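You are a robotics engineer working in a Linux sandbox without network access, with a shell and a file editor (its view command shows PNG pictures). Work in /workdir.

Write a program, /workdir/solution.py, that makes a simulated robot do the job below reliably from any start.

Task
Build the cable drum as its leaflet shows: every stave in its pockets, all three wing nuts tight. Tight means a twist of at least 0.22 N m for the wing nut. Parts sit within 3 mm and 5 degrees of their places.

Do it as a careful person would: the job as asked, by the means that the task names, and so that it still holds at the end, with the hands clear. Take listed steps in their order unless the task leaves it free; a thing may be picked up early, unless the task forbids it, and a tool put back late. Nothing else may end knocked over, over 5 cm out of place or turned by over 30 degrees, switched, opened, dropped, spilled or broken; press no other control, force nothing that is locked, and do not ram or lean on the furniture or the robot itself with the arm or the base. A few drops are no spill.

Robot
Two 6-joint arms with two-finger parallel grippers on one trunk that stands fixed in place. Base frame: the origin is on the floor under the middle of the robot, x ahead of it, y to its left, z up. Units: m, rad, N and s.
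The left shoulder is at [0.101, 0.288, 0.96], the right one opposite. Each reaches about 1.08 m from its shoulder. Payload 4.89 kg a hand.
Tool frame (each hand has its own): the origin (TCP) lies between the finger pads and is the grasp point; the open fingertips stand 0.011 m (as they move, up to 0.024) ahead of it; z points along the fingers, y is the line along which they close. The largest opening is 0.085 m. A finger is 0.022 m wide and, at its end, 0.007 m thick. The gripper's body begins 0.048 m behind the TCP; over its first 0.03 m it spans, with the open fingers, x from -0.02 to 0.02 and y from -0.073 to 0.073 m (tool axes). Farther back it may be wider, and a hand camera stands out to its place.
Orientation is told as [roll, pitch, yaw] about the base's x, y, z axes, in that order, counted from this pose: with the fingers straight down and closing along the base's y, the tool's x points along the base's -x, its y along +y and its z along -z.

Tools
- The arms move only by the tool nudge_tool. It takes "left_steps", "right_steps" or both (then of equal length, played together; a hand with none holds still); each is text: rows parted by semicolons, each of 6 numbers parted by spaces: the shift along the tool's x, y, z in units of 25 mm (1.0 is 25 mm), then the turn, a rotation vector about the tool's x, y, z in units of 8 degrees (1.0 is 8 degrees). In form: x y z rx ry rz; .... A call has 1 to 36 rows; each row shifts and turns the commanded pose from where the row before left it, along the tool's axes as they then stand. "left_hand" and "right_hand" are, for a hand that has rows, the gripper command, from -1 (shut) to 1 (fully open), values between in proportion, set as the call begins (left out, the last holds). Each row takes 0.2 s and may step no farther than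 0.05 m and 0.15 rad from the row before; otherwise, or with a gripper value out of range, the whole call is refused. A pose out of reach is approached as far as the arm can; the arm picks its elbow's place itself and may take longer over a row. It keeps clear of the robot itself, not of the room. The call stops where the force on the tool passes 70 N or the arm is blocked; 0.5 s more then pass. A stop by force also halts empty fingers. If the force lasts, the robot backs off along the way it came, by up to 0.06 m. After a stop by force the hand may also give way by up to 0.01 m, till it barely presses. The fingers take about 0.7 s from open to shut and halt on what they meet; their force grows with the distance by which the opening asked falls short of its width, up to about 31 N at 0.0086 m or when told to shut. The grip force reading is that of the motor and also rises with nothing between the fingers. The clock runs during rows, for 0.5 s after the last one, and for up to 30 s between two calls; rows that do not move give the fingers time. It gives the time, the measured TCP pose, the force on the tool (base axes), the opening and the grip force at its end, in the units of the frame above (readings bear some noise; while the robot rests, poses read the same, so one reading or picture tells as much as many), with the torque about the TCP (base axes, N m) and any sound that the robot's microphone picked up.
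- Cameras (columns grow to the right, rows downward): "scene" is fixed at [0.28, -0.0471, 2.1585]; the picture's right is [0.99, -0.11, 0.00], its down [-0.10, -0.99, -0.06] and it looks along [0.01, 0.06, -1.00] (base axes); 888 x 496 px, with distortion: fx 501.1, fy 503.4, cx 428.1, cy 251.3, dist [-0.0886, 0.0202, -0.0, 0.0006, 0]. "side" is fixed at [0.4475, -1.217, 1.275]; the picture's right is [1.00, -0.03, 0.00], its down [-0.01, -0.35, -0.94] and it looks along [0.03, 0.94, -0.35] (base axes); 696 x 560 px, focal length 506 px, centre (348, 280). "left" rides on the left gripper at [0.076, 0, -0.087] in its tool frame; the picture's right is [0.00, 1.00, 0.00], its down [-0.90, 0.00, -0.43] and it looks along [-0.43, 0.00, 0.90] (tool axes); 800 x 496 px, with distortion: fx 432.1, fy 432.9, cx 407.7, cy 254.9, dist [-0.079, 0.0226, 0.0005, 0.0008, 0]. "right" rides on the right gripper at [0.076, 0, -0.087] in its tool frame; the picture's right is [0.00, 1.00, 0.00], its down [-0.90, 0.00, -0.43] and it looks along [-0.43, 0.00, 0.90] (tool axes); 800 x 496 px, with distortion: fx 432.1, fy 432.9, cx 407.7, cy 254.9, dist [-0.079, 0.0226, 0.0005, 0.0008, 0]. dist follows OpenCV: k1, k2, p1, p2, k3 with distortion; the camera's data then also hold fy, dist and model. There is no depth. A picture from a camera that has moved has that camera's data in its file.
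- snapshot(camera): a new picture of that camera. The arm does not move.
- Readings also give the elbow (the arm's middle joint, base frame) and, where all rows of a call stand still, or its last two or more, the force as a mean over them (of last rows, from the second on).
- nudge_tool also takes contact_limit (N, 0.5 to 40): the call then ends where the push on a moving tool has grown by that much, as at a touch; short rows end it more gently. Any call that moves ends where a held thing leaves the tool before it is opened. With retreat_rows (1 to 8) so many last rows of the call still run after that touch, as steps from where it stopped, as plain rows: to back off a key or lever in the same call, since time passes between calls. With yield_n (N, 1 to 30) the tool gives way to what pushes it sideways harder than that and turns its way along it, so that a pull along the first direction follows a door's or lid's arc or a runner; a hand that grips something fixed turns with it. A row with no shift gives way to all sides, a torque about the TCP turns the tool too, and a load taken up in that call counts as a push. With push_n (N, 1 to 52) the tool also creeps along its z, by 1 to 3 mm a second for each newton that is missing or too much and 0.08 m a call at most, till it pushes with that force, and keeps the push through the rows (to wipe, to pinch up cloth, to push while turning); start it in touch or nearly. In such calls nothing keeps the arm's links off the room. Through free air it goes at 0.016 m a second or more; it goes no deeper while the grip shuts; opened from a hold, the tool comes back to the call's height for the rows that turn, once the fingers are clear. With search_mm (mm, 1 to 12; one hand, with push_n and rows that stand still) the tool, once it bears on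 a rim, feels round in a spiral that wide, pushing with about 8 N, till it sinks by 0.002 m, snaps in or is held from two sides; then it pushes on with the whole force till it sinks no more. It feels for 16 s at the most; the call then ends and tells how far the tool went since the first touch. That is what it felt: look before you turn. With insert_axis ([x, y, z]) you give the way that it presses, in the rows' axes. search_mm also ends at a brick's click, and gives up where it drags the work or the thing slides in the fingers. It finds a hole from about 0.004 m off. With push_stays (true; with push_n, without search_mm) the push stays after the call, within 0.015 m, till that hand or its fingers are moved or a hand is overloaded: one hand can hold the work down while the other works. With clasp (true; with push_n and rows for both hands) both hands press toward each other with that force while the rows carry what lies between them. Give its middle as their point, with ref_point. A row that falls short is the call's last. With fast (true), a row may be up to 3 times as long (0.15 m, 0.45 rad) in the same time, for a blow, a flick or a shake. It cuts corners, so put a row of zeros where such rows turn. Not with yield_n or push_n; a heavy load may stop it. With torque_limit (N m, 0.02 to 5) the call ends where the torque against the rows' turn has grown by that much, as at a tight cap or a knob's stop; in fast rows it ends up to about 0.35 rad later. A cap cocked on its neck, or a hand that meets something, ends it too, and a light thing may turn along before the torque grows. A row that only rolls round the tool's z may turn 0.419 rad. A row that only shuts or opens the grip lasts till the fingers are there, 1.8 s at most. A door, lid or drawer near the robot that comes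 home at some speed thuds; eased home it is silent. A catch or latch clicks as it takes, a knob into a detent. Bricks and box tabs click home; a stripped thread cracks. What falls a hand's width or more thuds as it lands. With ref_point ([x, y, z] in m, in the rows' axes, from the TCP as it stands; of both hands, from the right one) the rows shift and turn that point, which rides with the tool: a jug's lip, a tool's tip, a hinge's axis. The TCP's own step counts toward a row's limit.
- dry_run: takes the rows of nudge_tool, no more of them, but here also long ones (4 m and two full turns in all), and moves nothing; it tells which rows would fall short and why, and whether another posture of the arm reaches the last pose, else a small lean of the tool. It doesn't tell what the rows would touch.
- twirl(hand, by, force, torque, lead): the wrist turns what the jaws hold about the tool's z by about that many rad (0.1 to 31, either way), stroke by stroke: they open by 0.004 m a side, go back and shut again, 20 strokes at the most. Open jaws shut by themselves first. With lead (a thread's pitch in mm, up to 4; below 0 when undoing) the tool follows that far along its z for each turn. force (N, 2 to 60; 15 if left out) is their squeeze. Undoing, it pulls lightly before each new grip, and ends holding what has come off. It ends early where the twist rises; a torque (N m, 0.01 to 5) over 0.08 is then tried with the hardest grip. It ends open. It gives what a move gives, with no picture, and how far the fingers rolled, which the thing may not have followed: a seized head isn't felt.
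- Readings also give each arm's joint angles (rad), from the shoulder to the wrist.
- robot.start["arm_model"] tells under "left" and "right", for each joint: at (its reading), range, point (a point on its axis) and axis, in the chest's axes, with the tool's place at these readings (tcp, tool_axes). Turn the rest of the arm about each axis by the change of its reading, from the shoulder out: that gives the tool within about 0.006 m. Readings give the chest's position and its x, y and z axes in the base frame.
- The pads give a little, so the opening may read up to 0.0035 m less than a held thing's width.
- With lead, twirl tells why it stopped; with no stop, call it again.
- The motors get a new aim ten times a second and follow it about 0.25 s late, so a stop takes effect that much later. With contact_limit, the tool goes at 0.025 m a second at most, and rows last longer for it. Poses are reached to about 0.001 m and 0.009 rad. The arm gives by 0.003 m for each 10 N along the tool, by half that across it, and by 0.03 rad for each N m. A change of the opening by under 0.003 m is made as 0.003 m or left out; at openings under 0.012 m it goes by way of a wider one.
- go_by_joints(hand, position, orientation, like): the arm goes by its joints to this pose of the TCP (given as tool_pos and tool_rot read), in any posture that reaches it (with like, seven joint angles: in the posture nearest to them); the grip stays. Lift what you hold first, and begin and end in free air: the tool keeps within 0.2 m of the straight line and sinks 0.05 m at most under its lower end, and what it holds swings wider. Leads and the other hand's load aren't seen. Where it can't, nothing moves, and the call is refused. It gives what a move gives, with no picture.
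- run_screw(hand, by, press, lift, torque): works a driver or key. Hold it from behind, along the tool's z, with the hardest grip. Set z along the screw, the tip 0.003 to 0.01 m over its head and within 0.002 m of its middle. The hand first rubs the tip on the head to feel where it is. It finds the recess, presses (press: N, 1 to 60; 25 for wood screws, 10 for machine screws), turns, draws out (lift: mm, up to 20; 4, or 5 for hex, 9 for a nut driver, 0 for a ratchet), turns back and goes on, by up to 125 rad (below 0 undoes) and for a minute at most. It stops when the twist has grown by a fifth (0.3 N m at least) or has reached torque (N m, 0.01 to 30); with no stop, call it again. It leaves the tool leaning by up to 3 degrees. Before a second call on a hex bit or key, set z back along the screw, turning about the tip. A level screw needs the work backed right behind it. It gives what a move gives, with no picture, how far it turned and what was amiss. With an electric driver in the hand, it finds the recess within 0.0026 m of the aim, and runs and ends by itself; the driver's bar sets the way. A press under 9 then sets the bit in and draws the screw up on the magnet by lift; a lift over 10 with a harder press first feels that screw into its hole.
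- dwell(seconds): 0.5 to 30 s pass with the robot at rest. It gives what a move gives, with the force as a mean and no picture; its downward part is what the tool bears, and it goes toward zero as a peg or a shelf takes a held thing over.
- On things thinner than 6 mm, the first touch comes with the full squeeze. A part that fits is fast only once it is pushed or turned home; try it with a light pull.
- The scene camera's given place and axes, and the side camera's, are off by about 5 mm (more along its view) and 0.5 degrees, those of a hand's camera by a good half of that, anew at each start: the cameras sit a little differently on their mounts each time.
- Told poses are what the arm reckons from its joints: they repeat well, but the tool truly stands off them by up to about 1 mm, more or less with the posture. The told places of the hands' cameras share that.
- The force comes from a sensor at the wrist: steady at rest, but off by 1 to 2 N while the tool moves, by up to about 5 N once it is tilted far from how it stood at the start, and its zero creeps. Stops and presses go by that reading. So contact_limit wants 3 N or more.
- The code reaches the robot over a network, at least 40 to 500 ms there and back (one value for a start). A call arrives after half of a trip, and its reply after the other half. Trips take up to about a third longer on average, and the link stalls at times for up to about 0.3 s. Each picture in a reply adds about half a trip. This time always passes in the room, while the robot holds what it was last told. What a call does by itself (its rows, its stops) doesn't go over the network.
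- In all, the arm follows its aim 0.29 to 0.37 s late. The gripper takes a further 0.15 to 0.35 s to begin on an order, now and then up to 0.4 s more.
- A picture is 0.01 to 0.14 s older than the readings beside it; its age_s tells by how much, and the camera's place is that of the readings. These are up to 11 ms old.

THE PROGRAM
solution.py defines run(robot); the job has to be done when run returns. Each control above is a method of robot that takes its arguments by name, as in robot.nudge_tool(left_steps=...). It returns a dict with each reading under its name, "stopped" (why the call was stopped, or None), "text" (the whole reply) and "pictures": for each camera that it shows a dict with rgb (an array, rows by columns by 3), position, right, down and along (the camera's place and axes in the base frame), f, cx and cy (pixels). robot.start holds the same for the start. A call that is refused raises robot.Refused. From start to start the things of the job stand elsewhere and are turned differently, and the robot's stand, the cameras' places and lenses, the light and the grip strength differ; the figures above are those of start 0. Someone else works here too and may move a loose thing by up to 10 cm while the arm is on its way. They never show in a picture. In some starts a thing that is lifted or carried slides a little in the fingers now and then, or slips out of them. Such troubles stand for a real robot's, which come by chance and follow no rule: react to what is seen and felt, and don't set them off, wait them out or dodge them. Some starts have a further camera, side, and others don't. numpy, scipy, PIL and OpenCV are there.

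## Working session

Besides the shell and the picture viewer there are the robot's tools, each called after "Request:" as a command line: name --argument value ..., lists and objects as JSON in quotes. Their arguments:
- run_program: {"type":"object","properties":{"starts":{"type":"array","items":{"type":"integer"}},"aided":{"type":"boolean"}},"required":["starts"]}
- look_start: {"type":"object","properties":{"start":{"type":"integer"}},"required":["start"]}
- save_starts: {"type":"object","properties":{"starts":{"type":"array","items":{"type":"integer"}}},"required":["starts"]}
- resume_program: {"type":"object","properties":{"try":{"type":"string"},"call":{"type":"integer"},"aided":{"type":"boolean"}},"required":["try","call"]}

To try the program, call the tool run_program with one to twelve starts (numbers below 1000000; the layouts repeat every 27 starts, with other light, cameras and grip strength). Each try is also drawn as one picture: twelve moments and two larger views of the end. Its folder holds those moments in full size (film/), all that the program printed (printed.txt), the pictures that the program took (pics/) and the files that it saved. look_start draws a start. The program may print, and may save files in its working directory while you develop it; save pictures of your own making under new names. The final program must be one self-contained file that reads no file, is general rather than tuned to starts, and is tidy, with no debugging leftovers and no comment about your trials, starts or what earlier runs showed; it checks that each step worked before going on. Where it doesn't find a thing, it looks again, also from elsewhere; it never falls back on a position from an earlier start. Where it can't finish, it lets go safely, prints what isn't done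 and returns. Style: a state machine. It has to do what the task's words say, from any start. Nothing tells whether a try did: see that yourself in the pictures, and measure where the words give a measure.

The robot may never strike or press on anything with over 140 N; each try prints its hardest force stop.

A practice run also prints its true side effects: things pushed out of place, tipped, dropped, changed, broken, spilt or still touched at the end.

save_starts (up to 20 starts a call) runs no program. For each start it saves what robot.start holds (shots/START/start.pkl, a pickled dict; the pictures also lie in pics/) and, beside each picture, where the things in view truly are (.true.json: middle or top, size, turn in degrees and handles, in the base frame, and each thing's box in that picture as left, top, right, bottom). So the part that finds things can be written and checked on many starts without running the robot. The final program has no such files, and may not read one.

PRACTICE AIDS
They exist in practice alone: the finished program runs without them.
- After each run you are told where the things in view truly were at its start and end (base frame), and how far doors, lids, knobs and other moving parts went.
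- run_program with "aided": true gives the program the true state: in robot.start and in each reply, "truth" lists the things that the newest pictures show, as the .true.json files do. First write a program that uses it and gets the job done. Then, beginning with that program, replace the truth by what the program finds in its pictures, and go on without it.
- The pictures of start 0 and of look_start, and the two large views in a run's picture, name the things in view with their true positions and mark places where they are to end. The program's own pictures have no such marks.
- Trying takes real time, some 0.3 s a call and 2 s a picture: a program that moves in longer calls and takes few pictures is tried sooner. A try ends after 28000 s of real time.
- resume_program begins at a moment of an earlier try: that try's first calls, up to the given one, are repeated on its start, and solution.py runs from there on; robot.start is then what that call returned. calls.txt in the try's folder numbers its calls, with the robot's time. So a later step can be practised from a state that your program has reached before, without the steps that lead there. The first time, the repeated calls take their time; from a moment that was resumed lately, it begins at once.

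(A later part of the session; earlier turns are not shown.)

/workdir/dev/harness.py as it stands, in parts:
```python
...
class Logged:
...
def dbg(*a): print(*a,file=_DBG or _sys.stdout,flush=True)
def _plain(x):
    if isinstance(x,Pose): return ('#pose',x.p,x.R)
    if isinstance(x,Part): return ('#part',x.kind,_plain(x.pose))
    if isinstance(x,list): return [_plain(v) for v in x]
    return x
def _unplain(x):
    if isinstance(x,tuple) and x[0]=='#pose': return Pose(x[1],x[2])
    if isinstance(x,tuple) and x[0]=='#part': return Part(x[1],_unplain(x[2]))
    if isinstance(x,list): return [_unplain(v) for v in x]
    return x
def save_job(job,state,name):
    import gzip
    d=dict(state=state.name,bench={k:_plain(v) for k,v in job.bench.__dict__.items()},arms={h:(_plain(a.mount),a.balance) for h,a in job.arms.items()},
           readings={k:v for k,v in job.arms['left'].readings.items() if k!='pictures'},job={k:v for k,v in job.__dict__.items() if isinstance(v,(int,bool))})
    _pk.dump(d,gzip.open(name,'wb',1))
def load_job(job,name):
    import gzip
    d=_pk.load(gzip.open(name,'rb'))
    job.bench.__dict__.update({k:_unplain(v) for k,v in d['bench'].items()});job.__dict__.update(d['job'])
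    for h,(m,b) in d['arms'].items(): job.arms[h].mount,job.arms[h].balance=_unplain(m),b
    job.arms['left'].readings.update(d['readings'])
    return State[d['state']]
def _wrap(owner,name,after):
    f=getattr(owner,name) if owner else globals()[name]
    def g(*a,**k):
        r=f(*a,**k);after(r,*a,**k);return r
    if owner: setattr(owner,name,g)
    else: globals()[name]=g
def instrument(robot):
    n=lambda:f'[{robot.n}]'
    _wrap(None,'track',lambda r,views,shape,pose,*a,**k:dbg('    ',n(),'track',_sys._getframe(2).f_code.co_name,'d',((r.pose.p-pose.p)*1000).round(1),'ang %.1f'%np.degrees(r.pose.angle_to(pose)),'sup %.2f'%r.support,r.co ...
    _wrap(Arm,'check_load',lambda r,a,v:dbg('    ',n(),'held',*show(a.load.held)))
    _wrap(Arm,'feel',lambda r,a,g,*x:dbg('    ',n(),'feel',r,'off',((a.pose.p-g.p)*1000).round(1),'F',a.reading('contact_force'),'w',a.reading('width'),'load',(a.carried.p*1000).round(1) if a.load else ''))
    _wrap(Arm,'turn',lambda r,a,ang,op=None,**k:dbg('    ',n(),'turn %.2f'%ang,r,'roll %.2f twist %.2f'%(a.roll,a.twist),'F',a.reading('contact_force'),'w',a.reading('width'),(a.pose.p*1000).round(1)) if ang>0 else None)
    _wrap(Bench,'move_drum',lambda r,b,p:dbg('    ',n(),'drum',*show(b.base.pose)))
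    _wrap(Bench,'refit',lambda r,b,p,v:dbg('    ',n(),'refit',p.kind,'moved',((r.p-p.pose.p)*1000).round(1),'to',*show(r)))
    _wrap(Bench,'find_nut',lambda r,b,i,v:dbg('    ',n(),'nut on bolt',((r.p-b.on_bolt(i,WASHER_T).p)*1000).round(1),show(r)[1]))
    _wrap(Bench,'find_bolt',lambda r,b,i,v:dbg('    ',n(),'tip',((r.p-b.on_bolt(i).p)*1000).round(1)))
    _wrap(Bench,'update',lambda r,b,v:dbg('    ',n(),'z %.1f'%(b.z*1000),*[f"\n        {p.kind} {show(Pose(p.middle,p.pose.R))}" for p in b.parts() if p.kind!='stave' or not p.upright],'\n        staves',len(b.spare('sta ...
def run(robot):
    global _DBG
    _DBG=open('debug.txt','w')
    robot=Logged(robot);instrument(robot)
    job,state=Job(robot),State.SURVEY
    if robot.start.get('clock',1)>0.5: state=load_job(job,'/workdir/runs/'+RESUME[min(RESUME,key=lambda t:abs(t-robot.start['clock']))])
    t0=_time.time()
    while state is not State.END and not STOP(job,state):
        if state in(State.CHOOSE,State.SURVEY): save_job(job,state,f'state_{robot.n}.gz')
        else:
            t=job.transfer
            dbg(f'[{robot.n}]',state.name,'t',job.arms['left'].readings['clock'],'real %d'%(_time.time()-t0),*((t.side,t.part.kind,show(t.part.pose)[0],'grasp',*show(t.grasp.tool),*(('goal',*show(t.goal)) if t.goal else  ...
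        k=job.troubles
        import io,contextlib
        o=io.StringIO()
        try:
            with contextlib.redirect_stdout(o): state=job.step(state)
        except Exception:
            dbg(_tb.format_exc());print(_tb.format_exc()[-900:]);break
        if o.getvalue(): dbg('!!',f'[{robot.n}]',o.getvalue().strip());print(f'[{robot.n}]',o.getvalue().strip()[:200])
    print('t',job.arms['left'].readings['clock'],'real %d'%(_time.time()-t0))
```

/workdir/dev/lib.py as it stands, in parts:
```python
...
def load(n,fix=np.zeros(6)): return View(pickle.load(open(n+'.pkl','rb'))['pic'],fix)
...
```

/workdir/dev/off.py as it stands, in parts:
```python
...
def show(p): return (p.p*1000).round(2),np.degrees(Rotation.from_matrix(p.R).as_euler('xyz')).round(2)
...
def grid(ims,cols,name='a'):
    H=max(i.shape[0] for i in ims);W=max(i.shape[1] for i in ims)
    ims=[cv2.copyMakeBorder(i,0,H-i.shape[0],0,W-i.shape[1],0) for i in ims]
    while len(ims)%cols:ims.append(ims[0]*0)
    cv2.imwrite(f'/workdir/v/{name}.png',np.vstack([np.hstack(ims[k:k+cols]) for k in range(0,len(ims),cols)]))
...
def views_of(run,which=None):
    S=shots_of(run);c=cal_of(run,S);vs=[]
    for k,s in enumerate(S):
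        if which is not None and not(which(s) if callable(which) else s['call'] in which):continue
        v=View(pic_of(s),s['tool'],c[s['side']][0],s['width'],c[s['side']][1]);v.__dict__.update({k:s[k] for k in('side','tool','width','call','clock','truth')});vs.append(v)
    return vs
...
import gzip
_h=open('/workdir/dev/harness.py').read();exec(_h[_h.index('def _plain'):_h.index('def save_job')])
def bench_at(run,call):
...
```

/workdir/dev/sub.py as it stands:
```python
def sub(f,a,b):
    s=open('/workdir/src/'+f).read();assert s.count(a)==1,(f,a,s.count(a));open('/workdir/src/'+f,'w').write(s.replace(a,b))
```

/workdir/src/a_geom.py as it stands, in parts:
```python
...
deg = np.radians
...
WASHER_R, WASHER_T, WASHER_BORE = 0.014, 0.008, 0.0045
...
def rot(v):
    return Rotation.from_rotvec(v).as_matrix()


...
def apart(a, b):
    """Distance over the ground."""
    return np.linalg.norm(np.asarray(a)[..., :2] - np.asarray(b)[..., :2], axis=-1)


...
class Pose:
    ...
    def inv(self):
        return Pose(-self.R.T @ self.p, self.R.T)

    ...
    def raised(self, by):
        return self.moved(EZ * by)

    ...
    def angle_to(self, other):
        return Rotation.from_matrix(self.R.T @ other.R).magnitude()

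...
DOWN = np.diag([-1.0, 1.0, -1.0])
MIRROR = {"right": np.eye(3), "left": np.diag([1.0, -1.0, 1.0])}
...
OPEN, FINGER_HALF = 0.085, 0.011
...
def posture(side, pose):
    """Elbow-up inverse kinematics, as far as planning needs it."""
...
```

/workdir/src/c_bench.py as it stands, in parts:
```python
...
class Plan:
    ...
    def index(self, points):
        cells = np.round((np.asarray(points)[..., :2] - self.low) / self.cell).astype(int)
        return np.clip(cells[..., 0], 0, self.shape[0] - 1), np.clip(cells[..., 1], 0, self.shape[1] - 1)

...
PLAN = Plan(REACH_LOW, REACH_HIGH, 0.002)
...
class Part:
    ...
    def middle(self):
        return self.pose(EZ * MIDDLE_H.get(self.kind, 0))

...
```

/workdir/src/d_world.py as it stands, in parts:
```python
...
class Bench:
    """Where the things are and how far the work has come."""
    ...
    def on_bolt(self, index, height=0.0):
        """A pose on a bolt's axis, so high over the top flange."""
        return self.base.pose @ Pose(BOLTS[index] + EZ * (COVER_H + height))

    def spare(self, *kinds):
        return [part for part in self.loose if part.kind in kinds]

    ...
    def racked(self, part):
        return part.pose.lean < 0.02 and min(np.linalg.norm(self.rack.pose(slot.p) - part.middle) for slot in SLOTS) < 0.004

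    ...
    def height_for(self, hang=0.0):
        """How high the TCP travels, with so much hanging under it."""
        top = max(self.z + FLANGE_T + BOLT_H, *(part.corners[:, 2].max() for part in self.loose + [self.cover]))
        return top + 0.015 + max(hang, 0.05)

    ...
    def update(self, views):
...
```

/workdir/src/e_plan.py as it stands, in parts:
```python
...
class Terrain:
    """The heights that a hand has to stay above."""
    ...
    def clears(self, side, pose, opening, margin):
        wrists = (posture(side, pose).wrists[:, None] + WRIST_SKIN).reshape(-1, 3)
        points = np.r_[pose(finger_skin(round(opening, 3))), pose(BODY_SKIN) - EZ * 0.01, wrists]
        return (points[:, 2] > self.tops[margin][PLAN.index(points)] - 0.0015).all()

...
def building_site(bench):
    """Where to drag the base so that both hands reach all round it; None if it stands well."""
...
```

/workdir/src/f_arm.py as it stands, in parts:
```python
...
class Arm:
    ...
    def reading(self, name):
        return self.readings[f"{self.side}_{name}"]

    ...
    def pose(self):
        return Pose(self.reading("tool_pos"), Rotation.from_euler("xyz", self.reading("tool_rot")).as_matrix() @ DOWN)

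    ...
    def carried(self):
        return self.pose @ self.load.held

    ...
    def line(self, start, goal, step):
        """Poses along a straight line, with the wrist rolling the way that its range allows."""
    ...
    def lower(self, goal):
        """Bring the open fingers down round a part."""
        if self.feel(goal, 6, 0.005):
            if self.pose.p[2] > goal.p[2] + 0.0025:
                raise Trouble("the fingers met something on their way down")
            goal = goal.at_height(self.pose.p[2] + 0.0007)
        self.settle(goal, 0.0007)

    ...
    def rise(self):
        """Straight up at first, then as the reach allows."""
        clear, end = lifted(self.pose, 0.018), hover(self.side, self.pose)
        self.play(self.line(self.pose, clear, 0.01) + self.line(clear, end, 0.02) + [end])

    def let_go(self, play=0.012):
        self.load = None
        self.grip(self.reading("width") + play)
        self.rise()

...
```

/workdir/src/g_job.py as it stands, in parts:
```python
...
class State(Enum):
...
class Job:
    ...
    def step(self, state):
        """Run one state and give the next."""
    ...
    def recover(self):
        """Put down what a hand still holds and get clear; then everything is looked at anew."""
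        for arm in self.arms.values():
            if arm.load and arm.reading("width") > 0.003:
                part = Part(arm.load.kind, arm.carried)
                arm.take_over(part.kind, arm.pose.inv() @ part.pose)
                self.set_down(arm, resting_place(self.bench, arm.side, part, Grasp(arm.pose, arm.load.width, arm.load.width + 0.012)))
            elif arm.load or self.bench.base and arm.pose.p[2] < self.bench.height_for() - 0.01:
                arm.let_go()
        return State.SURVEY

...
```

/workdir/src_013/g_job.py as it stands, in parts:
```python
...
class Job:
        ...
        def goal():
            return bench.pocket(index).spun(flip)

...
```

View /workdir/start0/pics/000_side.png

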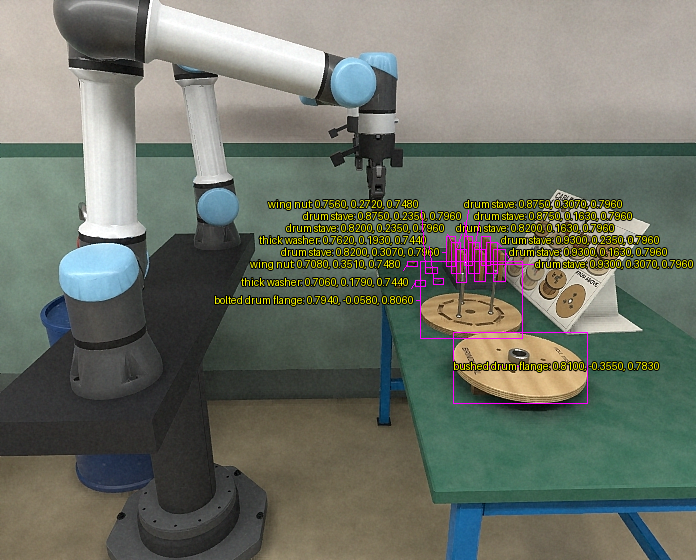

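```bash
cd /workdir && python3 - <<'E'
exec(open('/workdir/dev/sub.py').read())
sub('g_job.py','''            elif arm.load or self.bench.base and arm.pose.p[2] < self.bench.height_for() - 0.01:
                arm.let_go()
''','''            elif arm.load or arm.reading("finger_force") > 5:
                arm.let_go(0.008)
            elif self.bench.base and arm.pose.p[2] < self.bench.height_for() - 0.01:
                arm.rise()
''')
s=open('dev/harness.py').read()
a=s.index('def instrument(robot):')
s=s[:a]+'''def instrument(robot):
    n=lambda:f'[{robot.n}]'
    _wrap(None,'track',lambda r,views,shape,pose,*a,**k:_sys._getframe(2).f_code.co_name!='<genexpr>' and dbg('    ',n(),'track',_sys._getframe(2).f_code.co_name,'d',((r.pose.p-pose.p)*1000).round(1),'ang %.1f'%np.degrees(r.pose.angle_to(pose)),'sup %.2f'%r.support,r.count))
    _wrap(Arm,'check_load',lambda r,a,v:dbg('    ',n(),'held',*show(a.load.held)))
    _wrap(Arm,'feel',lambda r,a,g,*x:dbg('    ',n(),'feel',r,'off',((a.pose.p-g.p)*1000).round(1),'F',a.reading('contact_force'),'w',a.reading('width'),'load',(a.carried.p*1000).round(1) if a.load else ''))
    _wrap(Arm,'turn',lambda r,a,ang,*x,**k:dbg('    ',n(),'turn %.2f'%ang,r,'roll %.2f twist %.2f'%(a.roll,a.twist),'F',a.reading('contact_force'),'w',a.reading('width'),(a.pose.p*1000).round(1)) if ang>0 else None)
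    _wrap(Bench,'move_drum',lambda r,b,p:dbg('    ',n(),'drum',*show(b.base.pose)))
    _wrap(Bench,'refit',lambda r,b,p,v:dbg('    ',n(),'refit',p.kind,'moved',((r.p-p.pose.p)*1000).round(1),'to',*show(r)))
    _wrap(Bench,'find_nut',lambda r,b,i,v:dbg('    ',n(),'nut on bolt',((r.p-b.on_bolt(i,WASHER_T).p)*1000).round(1),show(r)[1]))
    _wrap(Bench,'find_bolt',lambda r,b,i,v:dbg('    ',n(),'tip',((r.p-b.on_bolt(i).p)*1000).round(1)))
    _wrap(Bench,'update',lambda r,b,v:dbg('    ',n(),'UPDATE',len(v),'z %.1f'%(b.z*1000),*[f"\\n        {p.kind} {show(Pose(p.middle,p.pose.R))[0]} {show(p.pose)[1]}" for p in [b.base,b.cover,b.rack]+b.loose if not b.racked(p)],'\\n        staves',len(b.spare('stave')),b.filled,b.covered,b.washered,b.nutted,b.snug,b.tight))
def run(robot):
    global _DBG
    import io,contextlib
    _DBG=open('debug.txt','w')
    robot=Logged(robot);instrument(robot)
    job,state=Job(robot),State.SURVEY;job.robot=robot;job.troubles=0
    if robot.start.get('clock',1)>0.5: state=load_job(job,'/workdir/runs/'+RESUME[min(RESUME,key=lambda t:abs(t-robot.start['clock']))]);job.troubles=0;RESUMED(job)
    for st in State:
        if st is not State.END:
            def guard(f):
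                def g():
                    try: return f()
                    except Trouble: job.troubles+=1;raise
                    except Exception: job.troubles+=1;dbg(_tb.format_exc());print(_tb.format_exc()[-600:]);raise
                return g
            setattr(job,st.name.lower(),guard(getattr(job,st.name.lower())))
    t0=_time.time()
    while state is not State.END and not STOP(job,state):
        t=job.transfer
        if state in(State.CHOOSE,State.SURVEY): save_job(job,state,f'state_{robot.n}.gz')
        if state is not State.CHOOSE: dbg(f'[{robot.n}]',state.name,'t',job.arms['left'].readings['clock'],'real %d'%(_time.time()-t0),*((t.side,t.part.kind,*show(t.part.pose),'grasp',*show(t.grasp.tool),t.grasp.width,*(('goal',*show(t.goal)) if t.goal else ())) if state is State.PICK else ()))
        o=io.StringIO()
        with contextlib.redirect_stdout(o): state=job.step(state)
        if o.getvalue(): dbg('!!',f'[{robot.n}]',o.getvalue().strip());print(f'[{robot.n}]',o.getvalue().strip()[:700])
    print('t',job.arms['left'].readings['clock'],'real %d'%(_time.time()-t0))
def RESUMED(job): pass
'''
s=s.replace("job.bench.__dict__.update({k:_unplain(v) for k,v in d['bench'].items()});job.__dict__.update(d['job'])","job.bench.__dict__.update({k:_unplain(v) for k,v in d['bench'].items()});job.__dict__.update(d['job'])\n    job.bench.cover_home=job.bench.cover_home or Pose((0.81,-0.355,0.782))")
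open('dev/harness.py','w').write(s)
E
cat > dev/cfg.py <<'E'
RESUME={}
def STOP(job,state): return False
E
cat > dev/fake.py <<'E'
exec(open('/workdir/dev/off.py').read())
import gzip,traceback
def surveyed(s,fresh=False):
    f=f'/workdir/runs/009_start{s}/bench2.gz';b=Bench()
    if fresh or not os.path.exists(f):
        b.update(views_of(f'009_start{s}'));pickle.dump({k:_plain(v) for k,v in b.__dict__.items()},gzip.open(f,'wb',1))
    b.__dict__.update({k:_unplain(v) for k,v in pickle.load(gzip.open(f,'rb')).items()});b.z_felt=True
    return b
class Fake:
    class Refused(Exception):pass
    def __init__(s):
        s.start={};s.t=0;s.P={};s.job=None;s.warn={};s.state=None;s.n=0
        for h in MIRROR:s.set(h,Pose(MIRROR[h]@(0.53,-0.4,1.05),DOWN));s.start[h+'_width']=OPEN;s.start[h+'_wrist_torque']=np.zeros(3);s.start[h+'_finger_force']=0
    def set(s,h,p):
        s.P[h]=p;s.start[h+'_tool_pos']=p.p;s.start[h+'_tool_rot']=Rotation.from_matrix(p.R@DOWN).as_euler('xyz')
    def nudge_tool(s,**k):
        h='left' if 'left_steps' in k else 'right';p=s.P[h];rows=np.array([[float(x) for x in r.split()] for r in k[h+'_steps'].split(';')])
        if h+'_hand' in k:
            w=(k[h+'_hand']+1)/2*OPEN;s.start[h+'_width']=w if w>0 else (s.job.transfer.grasp.width if s.state.name=='PICK' else 0.008);s.t+=0.7
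        T=s.terrain
        for r in rows:
            d,a=r[:3]*0.025,r[3:]*deg(8)
            assert np.linalg.norm(d)<=0.05 and (np.linalg.norm(a)<=0.15 or np.abs(r[:5]).max()<1e-9 and abs(a[2])<0.419),r
            p=p@Pose(d,rot(a));q=posture(h,p)
            if q.stretch>0.814 or abs(q.roll)>3.0 or not 0.4<q.bend<2.75 or not -1.3<q.pitch<1.0: s.warn[s.n,s.state.name,'reach']=np.round(q[:4],3)
            if T and not T.clears(h,p.raised(0.004),s.start[h+'_width'],0.0015): s.warn[s.n,s.state.name,'hit']=p.p.round(3)
        s.t+=0.2*len(rows)+0.8;s.set(h,p);s.start['stopped']=None;s.start['clock']=s.t
        return s.start
def mock():
    global best_guess
    Arm.check_load=lambda a,v:None
    def _feel(a,goal,force,step=0.003):
        if step==0.005: a.play(a.line(a.pose,goal,step));return False
        if step==0.002:
            a.n=getattr(a,'n',0)+1;goal=goal.raised(0.006 if a.n%2 else 0.0035)
        else: goal=goal.raised(0.008 if a.robot.state.name=='STAGE' else 0.0055)
        a.play(a.line(a.pose,goal,step));return True
    Arm.feel=_feel
    Bench.refit=lambda b,p,v:p.pose
    Bench.refit_base=lambda b,*a:None
    Bench.refit_bolts=Bench.refit_drum=Bench.update_bolts=lambda b,*a:None
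    Bench.find_bolt=lambda b,i,v:b.on_bolt(i)
    class NoView:
        def behind(s,*a):return s
    Arm.look=lambda a:NoView()
    def _tn(j): j.bench.snug|=j.bench.nutted;j.bench.tight|=j.bench.nutted;j.robot.t+=80;return State.CHOOSE
    Job.run_nut=_tn;Job.survey=lambda j:State.CHOOSE
    _bg=best_guess
    best_guess=lambda views,shape,guesses,*a: guesses[len(guesses)//2] if isinstance(views[0],NoView) else _bg(views,shape,guesses,*a)
def play(b,verbose=True):
    r=Fake();j=Job(r);r.job=j;j.robot=r;j.bench=b;state=State.CHOOSE;out=[];t0=time.time()
    while state is not State.END:
        r.state=state;t=j.transfer;r.n+=1
        r.terrain=None if state in(State.CHOOSE,) else Terrain(b,b.base if state is State.MOVE_BASE else t.part if t else None)
        if state is State.STAGE:
            pl=t.goal@t.part.pose.inv()@t.grasp.tool
            out.append(f"{t.side[0]}:{t.part.kind}({t.part.middle[0]*1000:.0f},{t.part.middle[1]*1000:.0f})t{np.degrees(np.arcsin(-t.grasp.tool.R[2,0])):.0f}w{t.grasp.width*1000:.0f}>({t.goal.p[0]*1000:.0f},{t.goal.p[1]*1000:.0f})t{np.degrees(np.arcsin(-pl.R[2,0])):.0f}{'U' if Part(t.part.kind,t.goal).upright else 'L'}")
        elif state is State.MOVE_BASE: out.append('BASE>%s'%(building_site(b)[:2]*1000).round())
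        elif state in(State.SET_COVER,State.SET_WASHER,State.START_NUT) or state is State.SET_STAVE and t.side=='right': out.append(t.side[0]+':'+state.name.split('_')[1][0])
        if r.n>250: out.append('LOOP');break
        if state is State.REPORT: break
        try: state=getattr(j,state.name.lower())()
        except Trouble as e: out.append(f'FAIL {state.name} {e}');break
    print(' '.join(out),'t %.0f real %.0f'%(r.t,time.time()-t0),r.warn or '',flush=True)
if __name__=='__main__':
    B={s:surveyed(s) for s in map(int,sys.argv[1:])};mock()
    for s,b in B.items():
        print('== start',s,'z',round(b.z,4),'rack',*show(b.rack.pose),[len(b.spare(k)) for k in('stave','washer','nut')])
        try: play(b)
        except Exception: traceback.print_exc()
E
export OMP_NUM_THREADS=1; (timeout 560 python3 dev/fake.py 1 2 3 4 5 6 > /tmp/f1.txt 2>&1 &  timeout 560 python3 dev/fake.py 7 8 9 10 11 12 > /tmp/f2.txt 2>&1; wait); cat /tmp/f1.txt /tmp/f2.txt | cut -c1-900
```

```text
== start 1 z 0.7396 rack [873.43 234.06 739.62] [ 0.    0.   90.04] [9, 3, 3]
l:nut(717,104)t-0w38>(644,166)t-0L r:nut(633,-33)t-50w38>(646,-272)t40U BASE>[746.  -6.] r:C l:W l:W l:W r:N r:nut(623,-200)t-0w38>(638,-254)t-0L r:nut(648,-254)t-50w38>(648,-254)t40U r:N l:nut(648,176)t-50w38>(648,242)t40U l:N t 836 real 4 {(11, 'SET_STAVE', 'hit'): array([ 0.753, -0.081,  0.864]), (17, 'SET_STAVE', 'hit'): array([ 0.821, -0.012,  0.855]), (20, 'SET_STAVE', 'hit'): array([0.807, 0.038, 0.855]), (26, 'SET_STAVE', 'hit'): array([0.714, 0.062, 0.855]), (29, 'SET_STAVE', 'hit'): array([0.677, 0.025, 0.855]), (35, 'SET_STAVE', 'hit'): array([ 0.703, -0.068,  0.864])}
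== start 2 z 0.7398 rack [872.95 233.71 739.77] [ 0.    0.   90.19] [9, 3, 3]
BASE>[746.  -6.] r:C l:W l:W l:washer(1064,316)t-25w28>(878,452)t-25U l:W l:nut(617,301)t-50w38>(648,300)t40U l:N l:nut(701,373)t-50w38>(700,372)t40U l:N l:nut(833,397)t-0w38>(830,408)t-0L l:nut(834,398)t-50w38>(834,398)t40U l:N t 837 real 3 {(5, 'SET_STAVE', 'hit'): array([ 0.724, -0.078,  0.855]), (8, 'SET_STAVE', 'hit'): array([ 0.776, -0.075,  0.855]), (14, 'SET_STAVE', 'hit'): array([0.819, 0.011, 0.855]), (17, 'SET_STAVE', 'hit'): array([0.791, 0.054, 0.864]), (23, 'SET_STAVE', 'hit'): array([0.694, 0.049, 0.855]), (26, 'SET_STAVE', 'hit'): array([0.671, 0.003, 0.864])}
== start 3 z 0.7408 rack [873.08 232.73 740.77] [ 0.    0.   89.89] [9, 3, 3]
l:nut(719,107)t-50w38>(672,284)t40U r:washer(645,-130)t-0w28>(644,-252)t-0U BASE>[746.  -6.] l:nut(865,116)t-0w38>(752,328)t-0L r:C r:W l:W l:washer(992,174)t-15w28>(878,392)t-15U l:W l:N l:nut(742,324)t-50w38>(742,324)t40U l:N l:nut(754,251)t-0w38>(749,265)t-0L l:nut(742,258)t-50w38>(742,258)t40U l:N t 902 real 4 {(11, 'SET_STAVE', 'hit'): array([ 0.743, -0.081,  0.856]), (14, 'SET_STAVE', 'hit'): array([ 0.792, -0.065,  0.865]), (20, 'SET_STAVE', 'hit'): array([0.813, 0.029, 0.856]), (23, 'SET_STAVE', 'hit'): array([0.774, 0.064, 0.865]), (32, 'SET_STAVE', 'hit'): array([0.682, 0.034, 0.865]), (35, 'SET_STAVE', 'hit'): array([ 0.671, -0.016,  0.865])}
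== start 4 z 0.7392 rack [873.52 234.6  739.24] [ 0.   0.  90.2] [9, 3, 3]
r:washer(639,-80)t-0w28>(642,-246)t-0U BASE>[748.  -2.] r:C r:W l:W l:W l:nut(635,317)t20w21>(648,306)t4L l:nut(648,316)t-50w38>(648,316)t40U l:N l:nut(739,285)t-50w38>(740,284)t40U l:N l:nut(807,427)t-50w38>(806,428)t40U l:N t 833 real 3 {(8, 'SET_STAVE', 'hit'): array([ 0.751, -0.077,  0.855]), (14, 'SET_STAVE', 'hit'): array([ 0.823, -0.012,  0.855]), (17, 'SET_STAVE', 'hit'): array([0.812, 0.038, 0.855]), (23, 'SET_STAVE', 'hit'): array([0.719, 0.068, 0.855]), (26, 'SET_STAVE', 'hit'): array([0.681, 0.033, 0.855]), (32, 'SET_STAVE', 'hit'): array([ 0.702, -0.062,  0.855])}
== start 5 z 0.7397 rack [874.02 234.22 739.71] [ 0.    0.   90.25] [9, 3, 3]
l:nut(792,108)t-20w21>(667,269)t-20L BASE>[748.  -2.] r:C l:W l:W l:washer(1050,149)t-35w28>(878,394)t-35U l:W l:nut(660,276)t-50w38>(660,276)t40U l:N l:nut(671,203)t-0w38>(648,252)t-0L l:nut(658,248)t-50w38>(658,248)t40U l:N l:nut(709,331)t-50w38>(708,332)t40U l:N t 853 real 3 {(8, 'SET_STAVE', 'hit'): array([ 0.739, -0.077,  0.864]), (14, 'SET_STAVE', 'hit'): array([ 0.82 , -0.024,  0.855]), (17, 'SET_STAVE', 'hit'): array([0.817, 0.028, 0.864]), (23, 'SET_STAVE', 'hit'): array([0.731, 0.071, 0.864]), (26, 'SET_STAVE', 'hit'): array([0.688, 0.043, 0.855]), (32, 'SET_STAVE', 'hit'): array([ 0.693, -0.054,  0.855])}
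== start 6 z 0.7399 rack [873.5  234.37 739.93] [ 0.    0.   90.09] [9, 3, 3]
r:nut(694,-57)t-50w38>(650,-254)t40U l:nut(751,120)t-50w38>(672,252)t40U l:washer(679,22)t-0w28>(632,218)t-0U l:washer(689,124)t-0w28>(672,314)t-0U BASE>[746.  -6.] r:C l:W l:W l:W r:N l:N l:nut(624,375)t-50w38>(648,376)t40U l:N t 839 real 3 {(17, 'SET_STAVE', 'hit'): array([ 0.729, -0.079,  0.855]), (20, 'SET_STAVE', 'hit'): array([ 0.78 , -0.073,  0.864]), (26, 'SET_STAVE', 'hit'): array([0.818, 0.016, 0.864]), (29, 'SET_STAVE', 'hit'): array([0.787, 0.057, 0.855]), (35, 'SET_STAVE', 'hit'): array([0.691, 0.046, 0.864]), (38, 'SET_STAVE', 'hit'): array([ 0.671, -0.002,  0.855])}
== start 7 z 0.7397 rack [873.9  234.28 739.73] [ 0.    0.   90.07] [9, 3, 3]
l:nut(712,119)t-50w38>(644,314)t40U l:nut(730,176)t-50w38>(692,196)t40U BASE>[748.  -2.] r:C l:W l:W l:washer(1088,265)t-45w28>(878,394)t-45U l:W l:N l:N l:nut(617,202)t-50w38>(648,246)t40U l:N t 805 real 4 {(11, 'SET_STAVE', 'hit'): array([ 0.751, -0.077,  0.855]), (17, 'SET_STAVE', 'hit'): array([ 0.823, -0.012,  0.855]), (20, 'SET_STAVE', 'hit'): array([0.811, 0.039, 0.855]), (26, 'SET_STAVE', 'hit'): array([0.719, 0.068, 0.855]), (29, 'SET_STAVE', 'hit'): array([0.681, 0.033, 0.855]), (35, 'SET_STAVE', 'hit'): array([ 0.702, -0.062,  0.855])}
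== start 8 z 0.7392 rack [874.09 234.61 739.2 ] [ 0.    0.   90.17] [9, 3, 3]
l:nut(609,43)t-0w38>(652,256)t-0L r:nut(736,143)t-50w38>(630,168)t40U l:washer(668,120)t-0w28>(716,218)t-0U BASE>[748.  -2.] r:C r:W l:W l:washer(1054,295)t-25w28>(878,394)t-25U l:W l:N l:nut(648,246)t-50w38>(648,246)t40U l:N l:nut(705,349)t-50w38>(706,350)t40U l:N t 868 real 3 {(14, 'SET_STAVE', 'hit'): array([ 0.747, -0.077,  0.855]), (20, 'SET_STAVE', 'hit'): array([ 0.822, -0.016,  0.855]), (23, 'SET_STAVE', 'hit'): array([0.814, 0.035, 0.864]), (29, 'SET_STAVE', 'hit'): array([0.723, 0.069, 0.855]), (32, 'SET_STAVE', 'hit'): array([0.683, 0.036, 0.855]), (38, 'SET_STAVE', 'hit'): array([ 0.699, -0.059,  0.855])}
== start 9 z 0.7393 rack [873.82 234.31 739.27] [ 0.    0.   90.17] [9, 3, 3]
l:washer(662,112)t-0w28>(642,242)t-0U BASE>[748.  -2.] r:C l:W l:W l:washer(996,198)t-15w28>(878,394)t-15U l:W l:nut(711,424)t-50w38>(712,424)t40U l:N l:nut(744,211)t-50w38>(734,262)t40U l:N l:nut(1020,331)t30w38>(834,410)t30L l:nut(838,400)t-50w38>(838,400)t40U l:N t 865 real 3 {(8, 'SET_STAVE', 'hit'): array([ 0.773, -0.073,  0.855]), (11, 'SET_STAVE', 'hit'): array([ 0.813, -0.04 ,  0.864]), (17, 'SET_STAVE', 'hit'): array([0.797, 0.055, 0.855]), (20, 'SET_STAVE', 'hit'): array([0.748, 0.073, 0.855]), (26, 'SET_STAVE', 'hit'): array([0.674, 0.011, 0.864]), (29, 'SET_STAVE', 'hit'): array([ 0.683, -0.039,  0.855])}
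== start 10 z 0.7396 rack [874.01 234.35 739.62] [ 0.    0.   90.12] [9, 3, 3]
BASE>[748.  -2.] r:C l:W l:washer(968,42)t-25w28>(748,264)t-25U l:W FAIL CHOOSE no washer is in sight and in reach t 337 real 2 {(8, 'SET_STAVE', 'hit'): array([ 0.795, -0.061,  0.855]), (11, 'SET_STAVE', 'hit'): array([ 0.822, -0.016,  0.864]), (17, 'SET_STAVE', 'hit'): array([0.775, 0.068, 0.864]), (20, 'SET_STAVE', 'hit'): array([0.724, 0.069, 0.855]), (26, 'SET_STAVE', 'hit'): array([ 0.674, -0.014,  0.855]), (29, 'SET_STAVE', 'hit'): array([ 0.699, -0.059,  0.855])}
== start 11 z 0.7399 rack [873.17 334.38 739.92] [ 0.    0.   90.02] [9, 3, 3]
BASE>[746.   6.] r:C l:W l:W l:W l:nut(645,329)t-50w38>(648,328)t40U l:N l:nut(678,424)t-20w21>(668,420)t-4L l:nut(678,424)t-50w38>(678,424)t40U l:N l:nut(761,523)t-0w38>(752,526)t-0L l:nut(762,522)t-50w38>(762,522)t40U l:N t 820 real 3 {(8, 'SET_STAVE', 'hit'): array([ 0.8  , -0.046,  0.864]), (11, 'SET_STAVE', 'hit'): array([0.821, 0.001, 0.864]), (17, 'SET_STAVE', 'hit'): array([0.764, 0.079, 0.855]), (20, 'SET_STAVE', 'hit'): array([0.713, 0.074, 0.855]), (26, 'SET_STAVE', 'hit'): array([ 0.674, -0.015,  0.855]), (29, 'SET_STAVE', 'hit'): array([ 0.704, -0.057,  0.864])}
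== start 12 z 0.7392 rack [873.93 333.73 739.19] [ 0.    0.   89.92] [9, 3, 3]
BASE>[746.   6.] r:C l:W l:W l:W l:nut(716,211)t-50w38>(704,266)t40U l:N l:nut(755,446)t-0w38>(755,448)t-0L l:nut(744,448)t-50w38>(744,448)t40U l:N FAIL CHOOSE no nut is in sight and in reach t 648 real 2 {(5, 'SET_STAVE', 'hit'): array([ 0.744, -0.069,  0.855]), (8, 'SET_STAVE', 'hit'): array([ 0.793, -0.053,  0.864]), (14, 'SET_STAVE', 'hit'): array([0.812, 0.042, 0.855]), (17, 'SET_STAVE', 'hit'): array([0.774, 0.076, 0.855]), (23, 'SET_STAVE', 'hit'): array([0.682, 0.046, 0.864]), (26, 'SET_STAVE', 'hit'): array([ 0.671, -0.005,  0.864])}
```

```bash
cd /workdir && cat > /tmp/f3.py <<'E'
__name__='x'
exec(open('/workdir/dev/fake.py').read())
for s in (10,12):
    b=surveyed(s)
    print([(p.kind,show(Pose(p.middle,p.pose.R))) for p in b.spare('washer','nut')],show(b.rack.pose))
    T=Terrain(b);im=np.clip((T.tops[0.004]-0.73)*1200,0,255).astype(np.uint8)[::-1,::-1];im=cv2.applyColorMap(im,cv2.COLORMAP_JET)
    cv2.imwrite(f'/tmp/m{s}.png',im)
grid([cv2.imread(f'/tmp/m{s}.png') for s in (10,12)],2)
E
python3 /tmp/f3.py
```

```text
[('washer', (array([776.8 , 406.3 , 743.62]), array([0., 0., 0.]))), ('washer', (array([968.09,  41.93, 743.62]), array([0., 0., 0.]))), ('washer', (array([979.72, 201.29, 743.62]), array([0., 0., 0.]))), ('nut', (array([946.07, 386.57, 748.22]), array([90.  ,  0.  , 12.03]))), ('nut', (array([643.32, 195.8 , 746.59]), array([118.  ,   0.  ,  15.96]))), ('nut', (array([719.56, 341.73, 748.22]), array([  90.  ,    0.  , -178.31])))] (array([874.01, 234.35, 739.62]), array([ 0.  ,  0.  , 90.12]))
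[('nut', (array([965.44, 227.96, 747.79]), array([ 90.  ,  -0.  , 156.37]))), ('nut', (array([755.46, 445.51, 747.79]), array([ 90.  ,   0.  , -69.55]))), ('washer', (array([689.69, 454.98, 743.19]), array([0., 0., 0.]))), ('nut', (array([716.21, 210.92, 747.79]), array([ 90.  ,   0.  , -75.21]))), ('washer', (array([736.3 , 335.29, 743.19]), array([0., 0., 0.]))), ('washer', (array([685.58, 297.07, 743.19]), array([0., 0., 0.])))] (array([873.93, 333.73, 739.19]), array([ 0.  ,  0.  , 89.92]))
```

View /workdir/v/a.png

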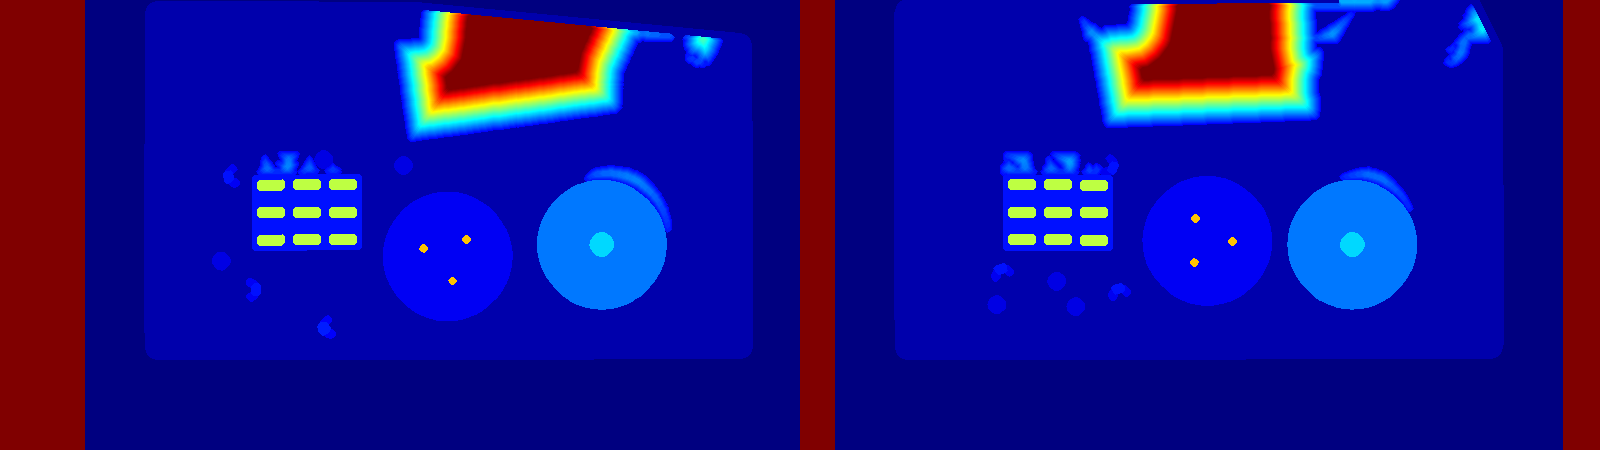

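```bash
cd /workdir && python3 - <<'E'
s=open('dev/fake.py').read()
s=s.replace("Job.run_nut=_tn;Job.survey=lambda j:State.CHOOSE","""def _sv(j): j.bench.clutter=j.bench.clutter*((apart(PLAN.xy,j.bench.rack.middle)>0.19)|j.bench.fixtures);return State.CHOOSE
    Job.run_nut=_tn;Job.survey=_sv""")
s=s.replace("if T and not T.clears","if T and s.state.name!='SET_STAVE' and not T.clears")
open('dev/fake.py','w').write(s)
E
python3 dev/fake.py 10 12
```

```text
== start 10 z 0.7396 rack [874.01 234.35 739.62] [ 0.    0.   90.12] [9, 3, 3]
BASE>[748.  -2.] r:C l:W l:washer(980,201)t-15w28>(876,394)t-15U l:W l:washer(968,42)t-25w28>(748,264)t-25U l:W l:nut(643,196)t-0w38>(638,248)t28L l:nut(648,244)t-50w38>(648,244)t40U l:N l:nut(720,342)t-0w38>(724,332)t-0L l:nut(720,342)t-50w38>(720,342)t40U l:N l:nut(946,387)t-0w38>(878,411)t-0L l:nut(878,400)t-50w38>(878,400)t40U l:N t 898 real 4 
== start 12 z 0.7392 rack [873.93 333.73 739.19] [ 0.    0.   89.92] [9, 3, 3]
BASE>[746.   6.] r:C l:W l:W l:W l:nut(716,211)t-50w38>(704,266)t40U l:N l:nut(755,446)t-0w38>(755,448)t-0L l:nut(744,448)t-50w38>(744,448)t40U l:N l:nut(965,228)t-20w21>(738,260)t-20L l:nut(742,270)t-50w38>(742,270)t40U l:N t 832 real 3 
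```

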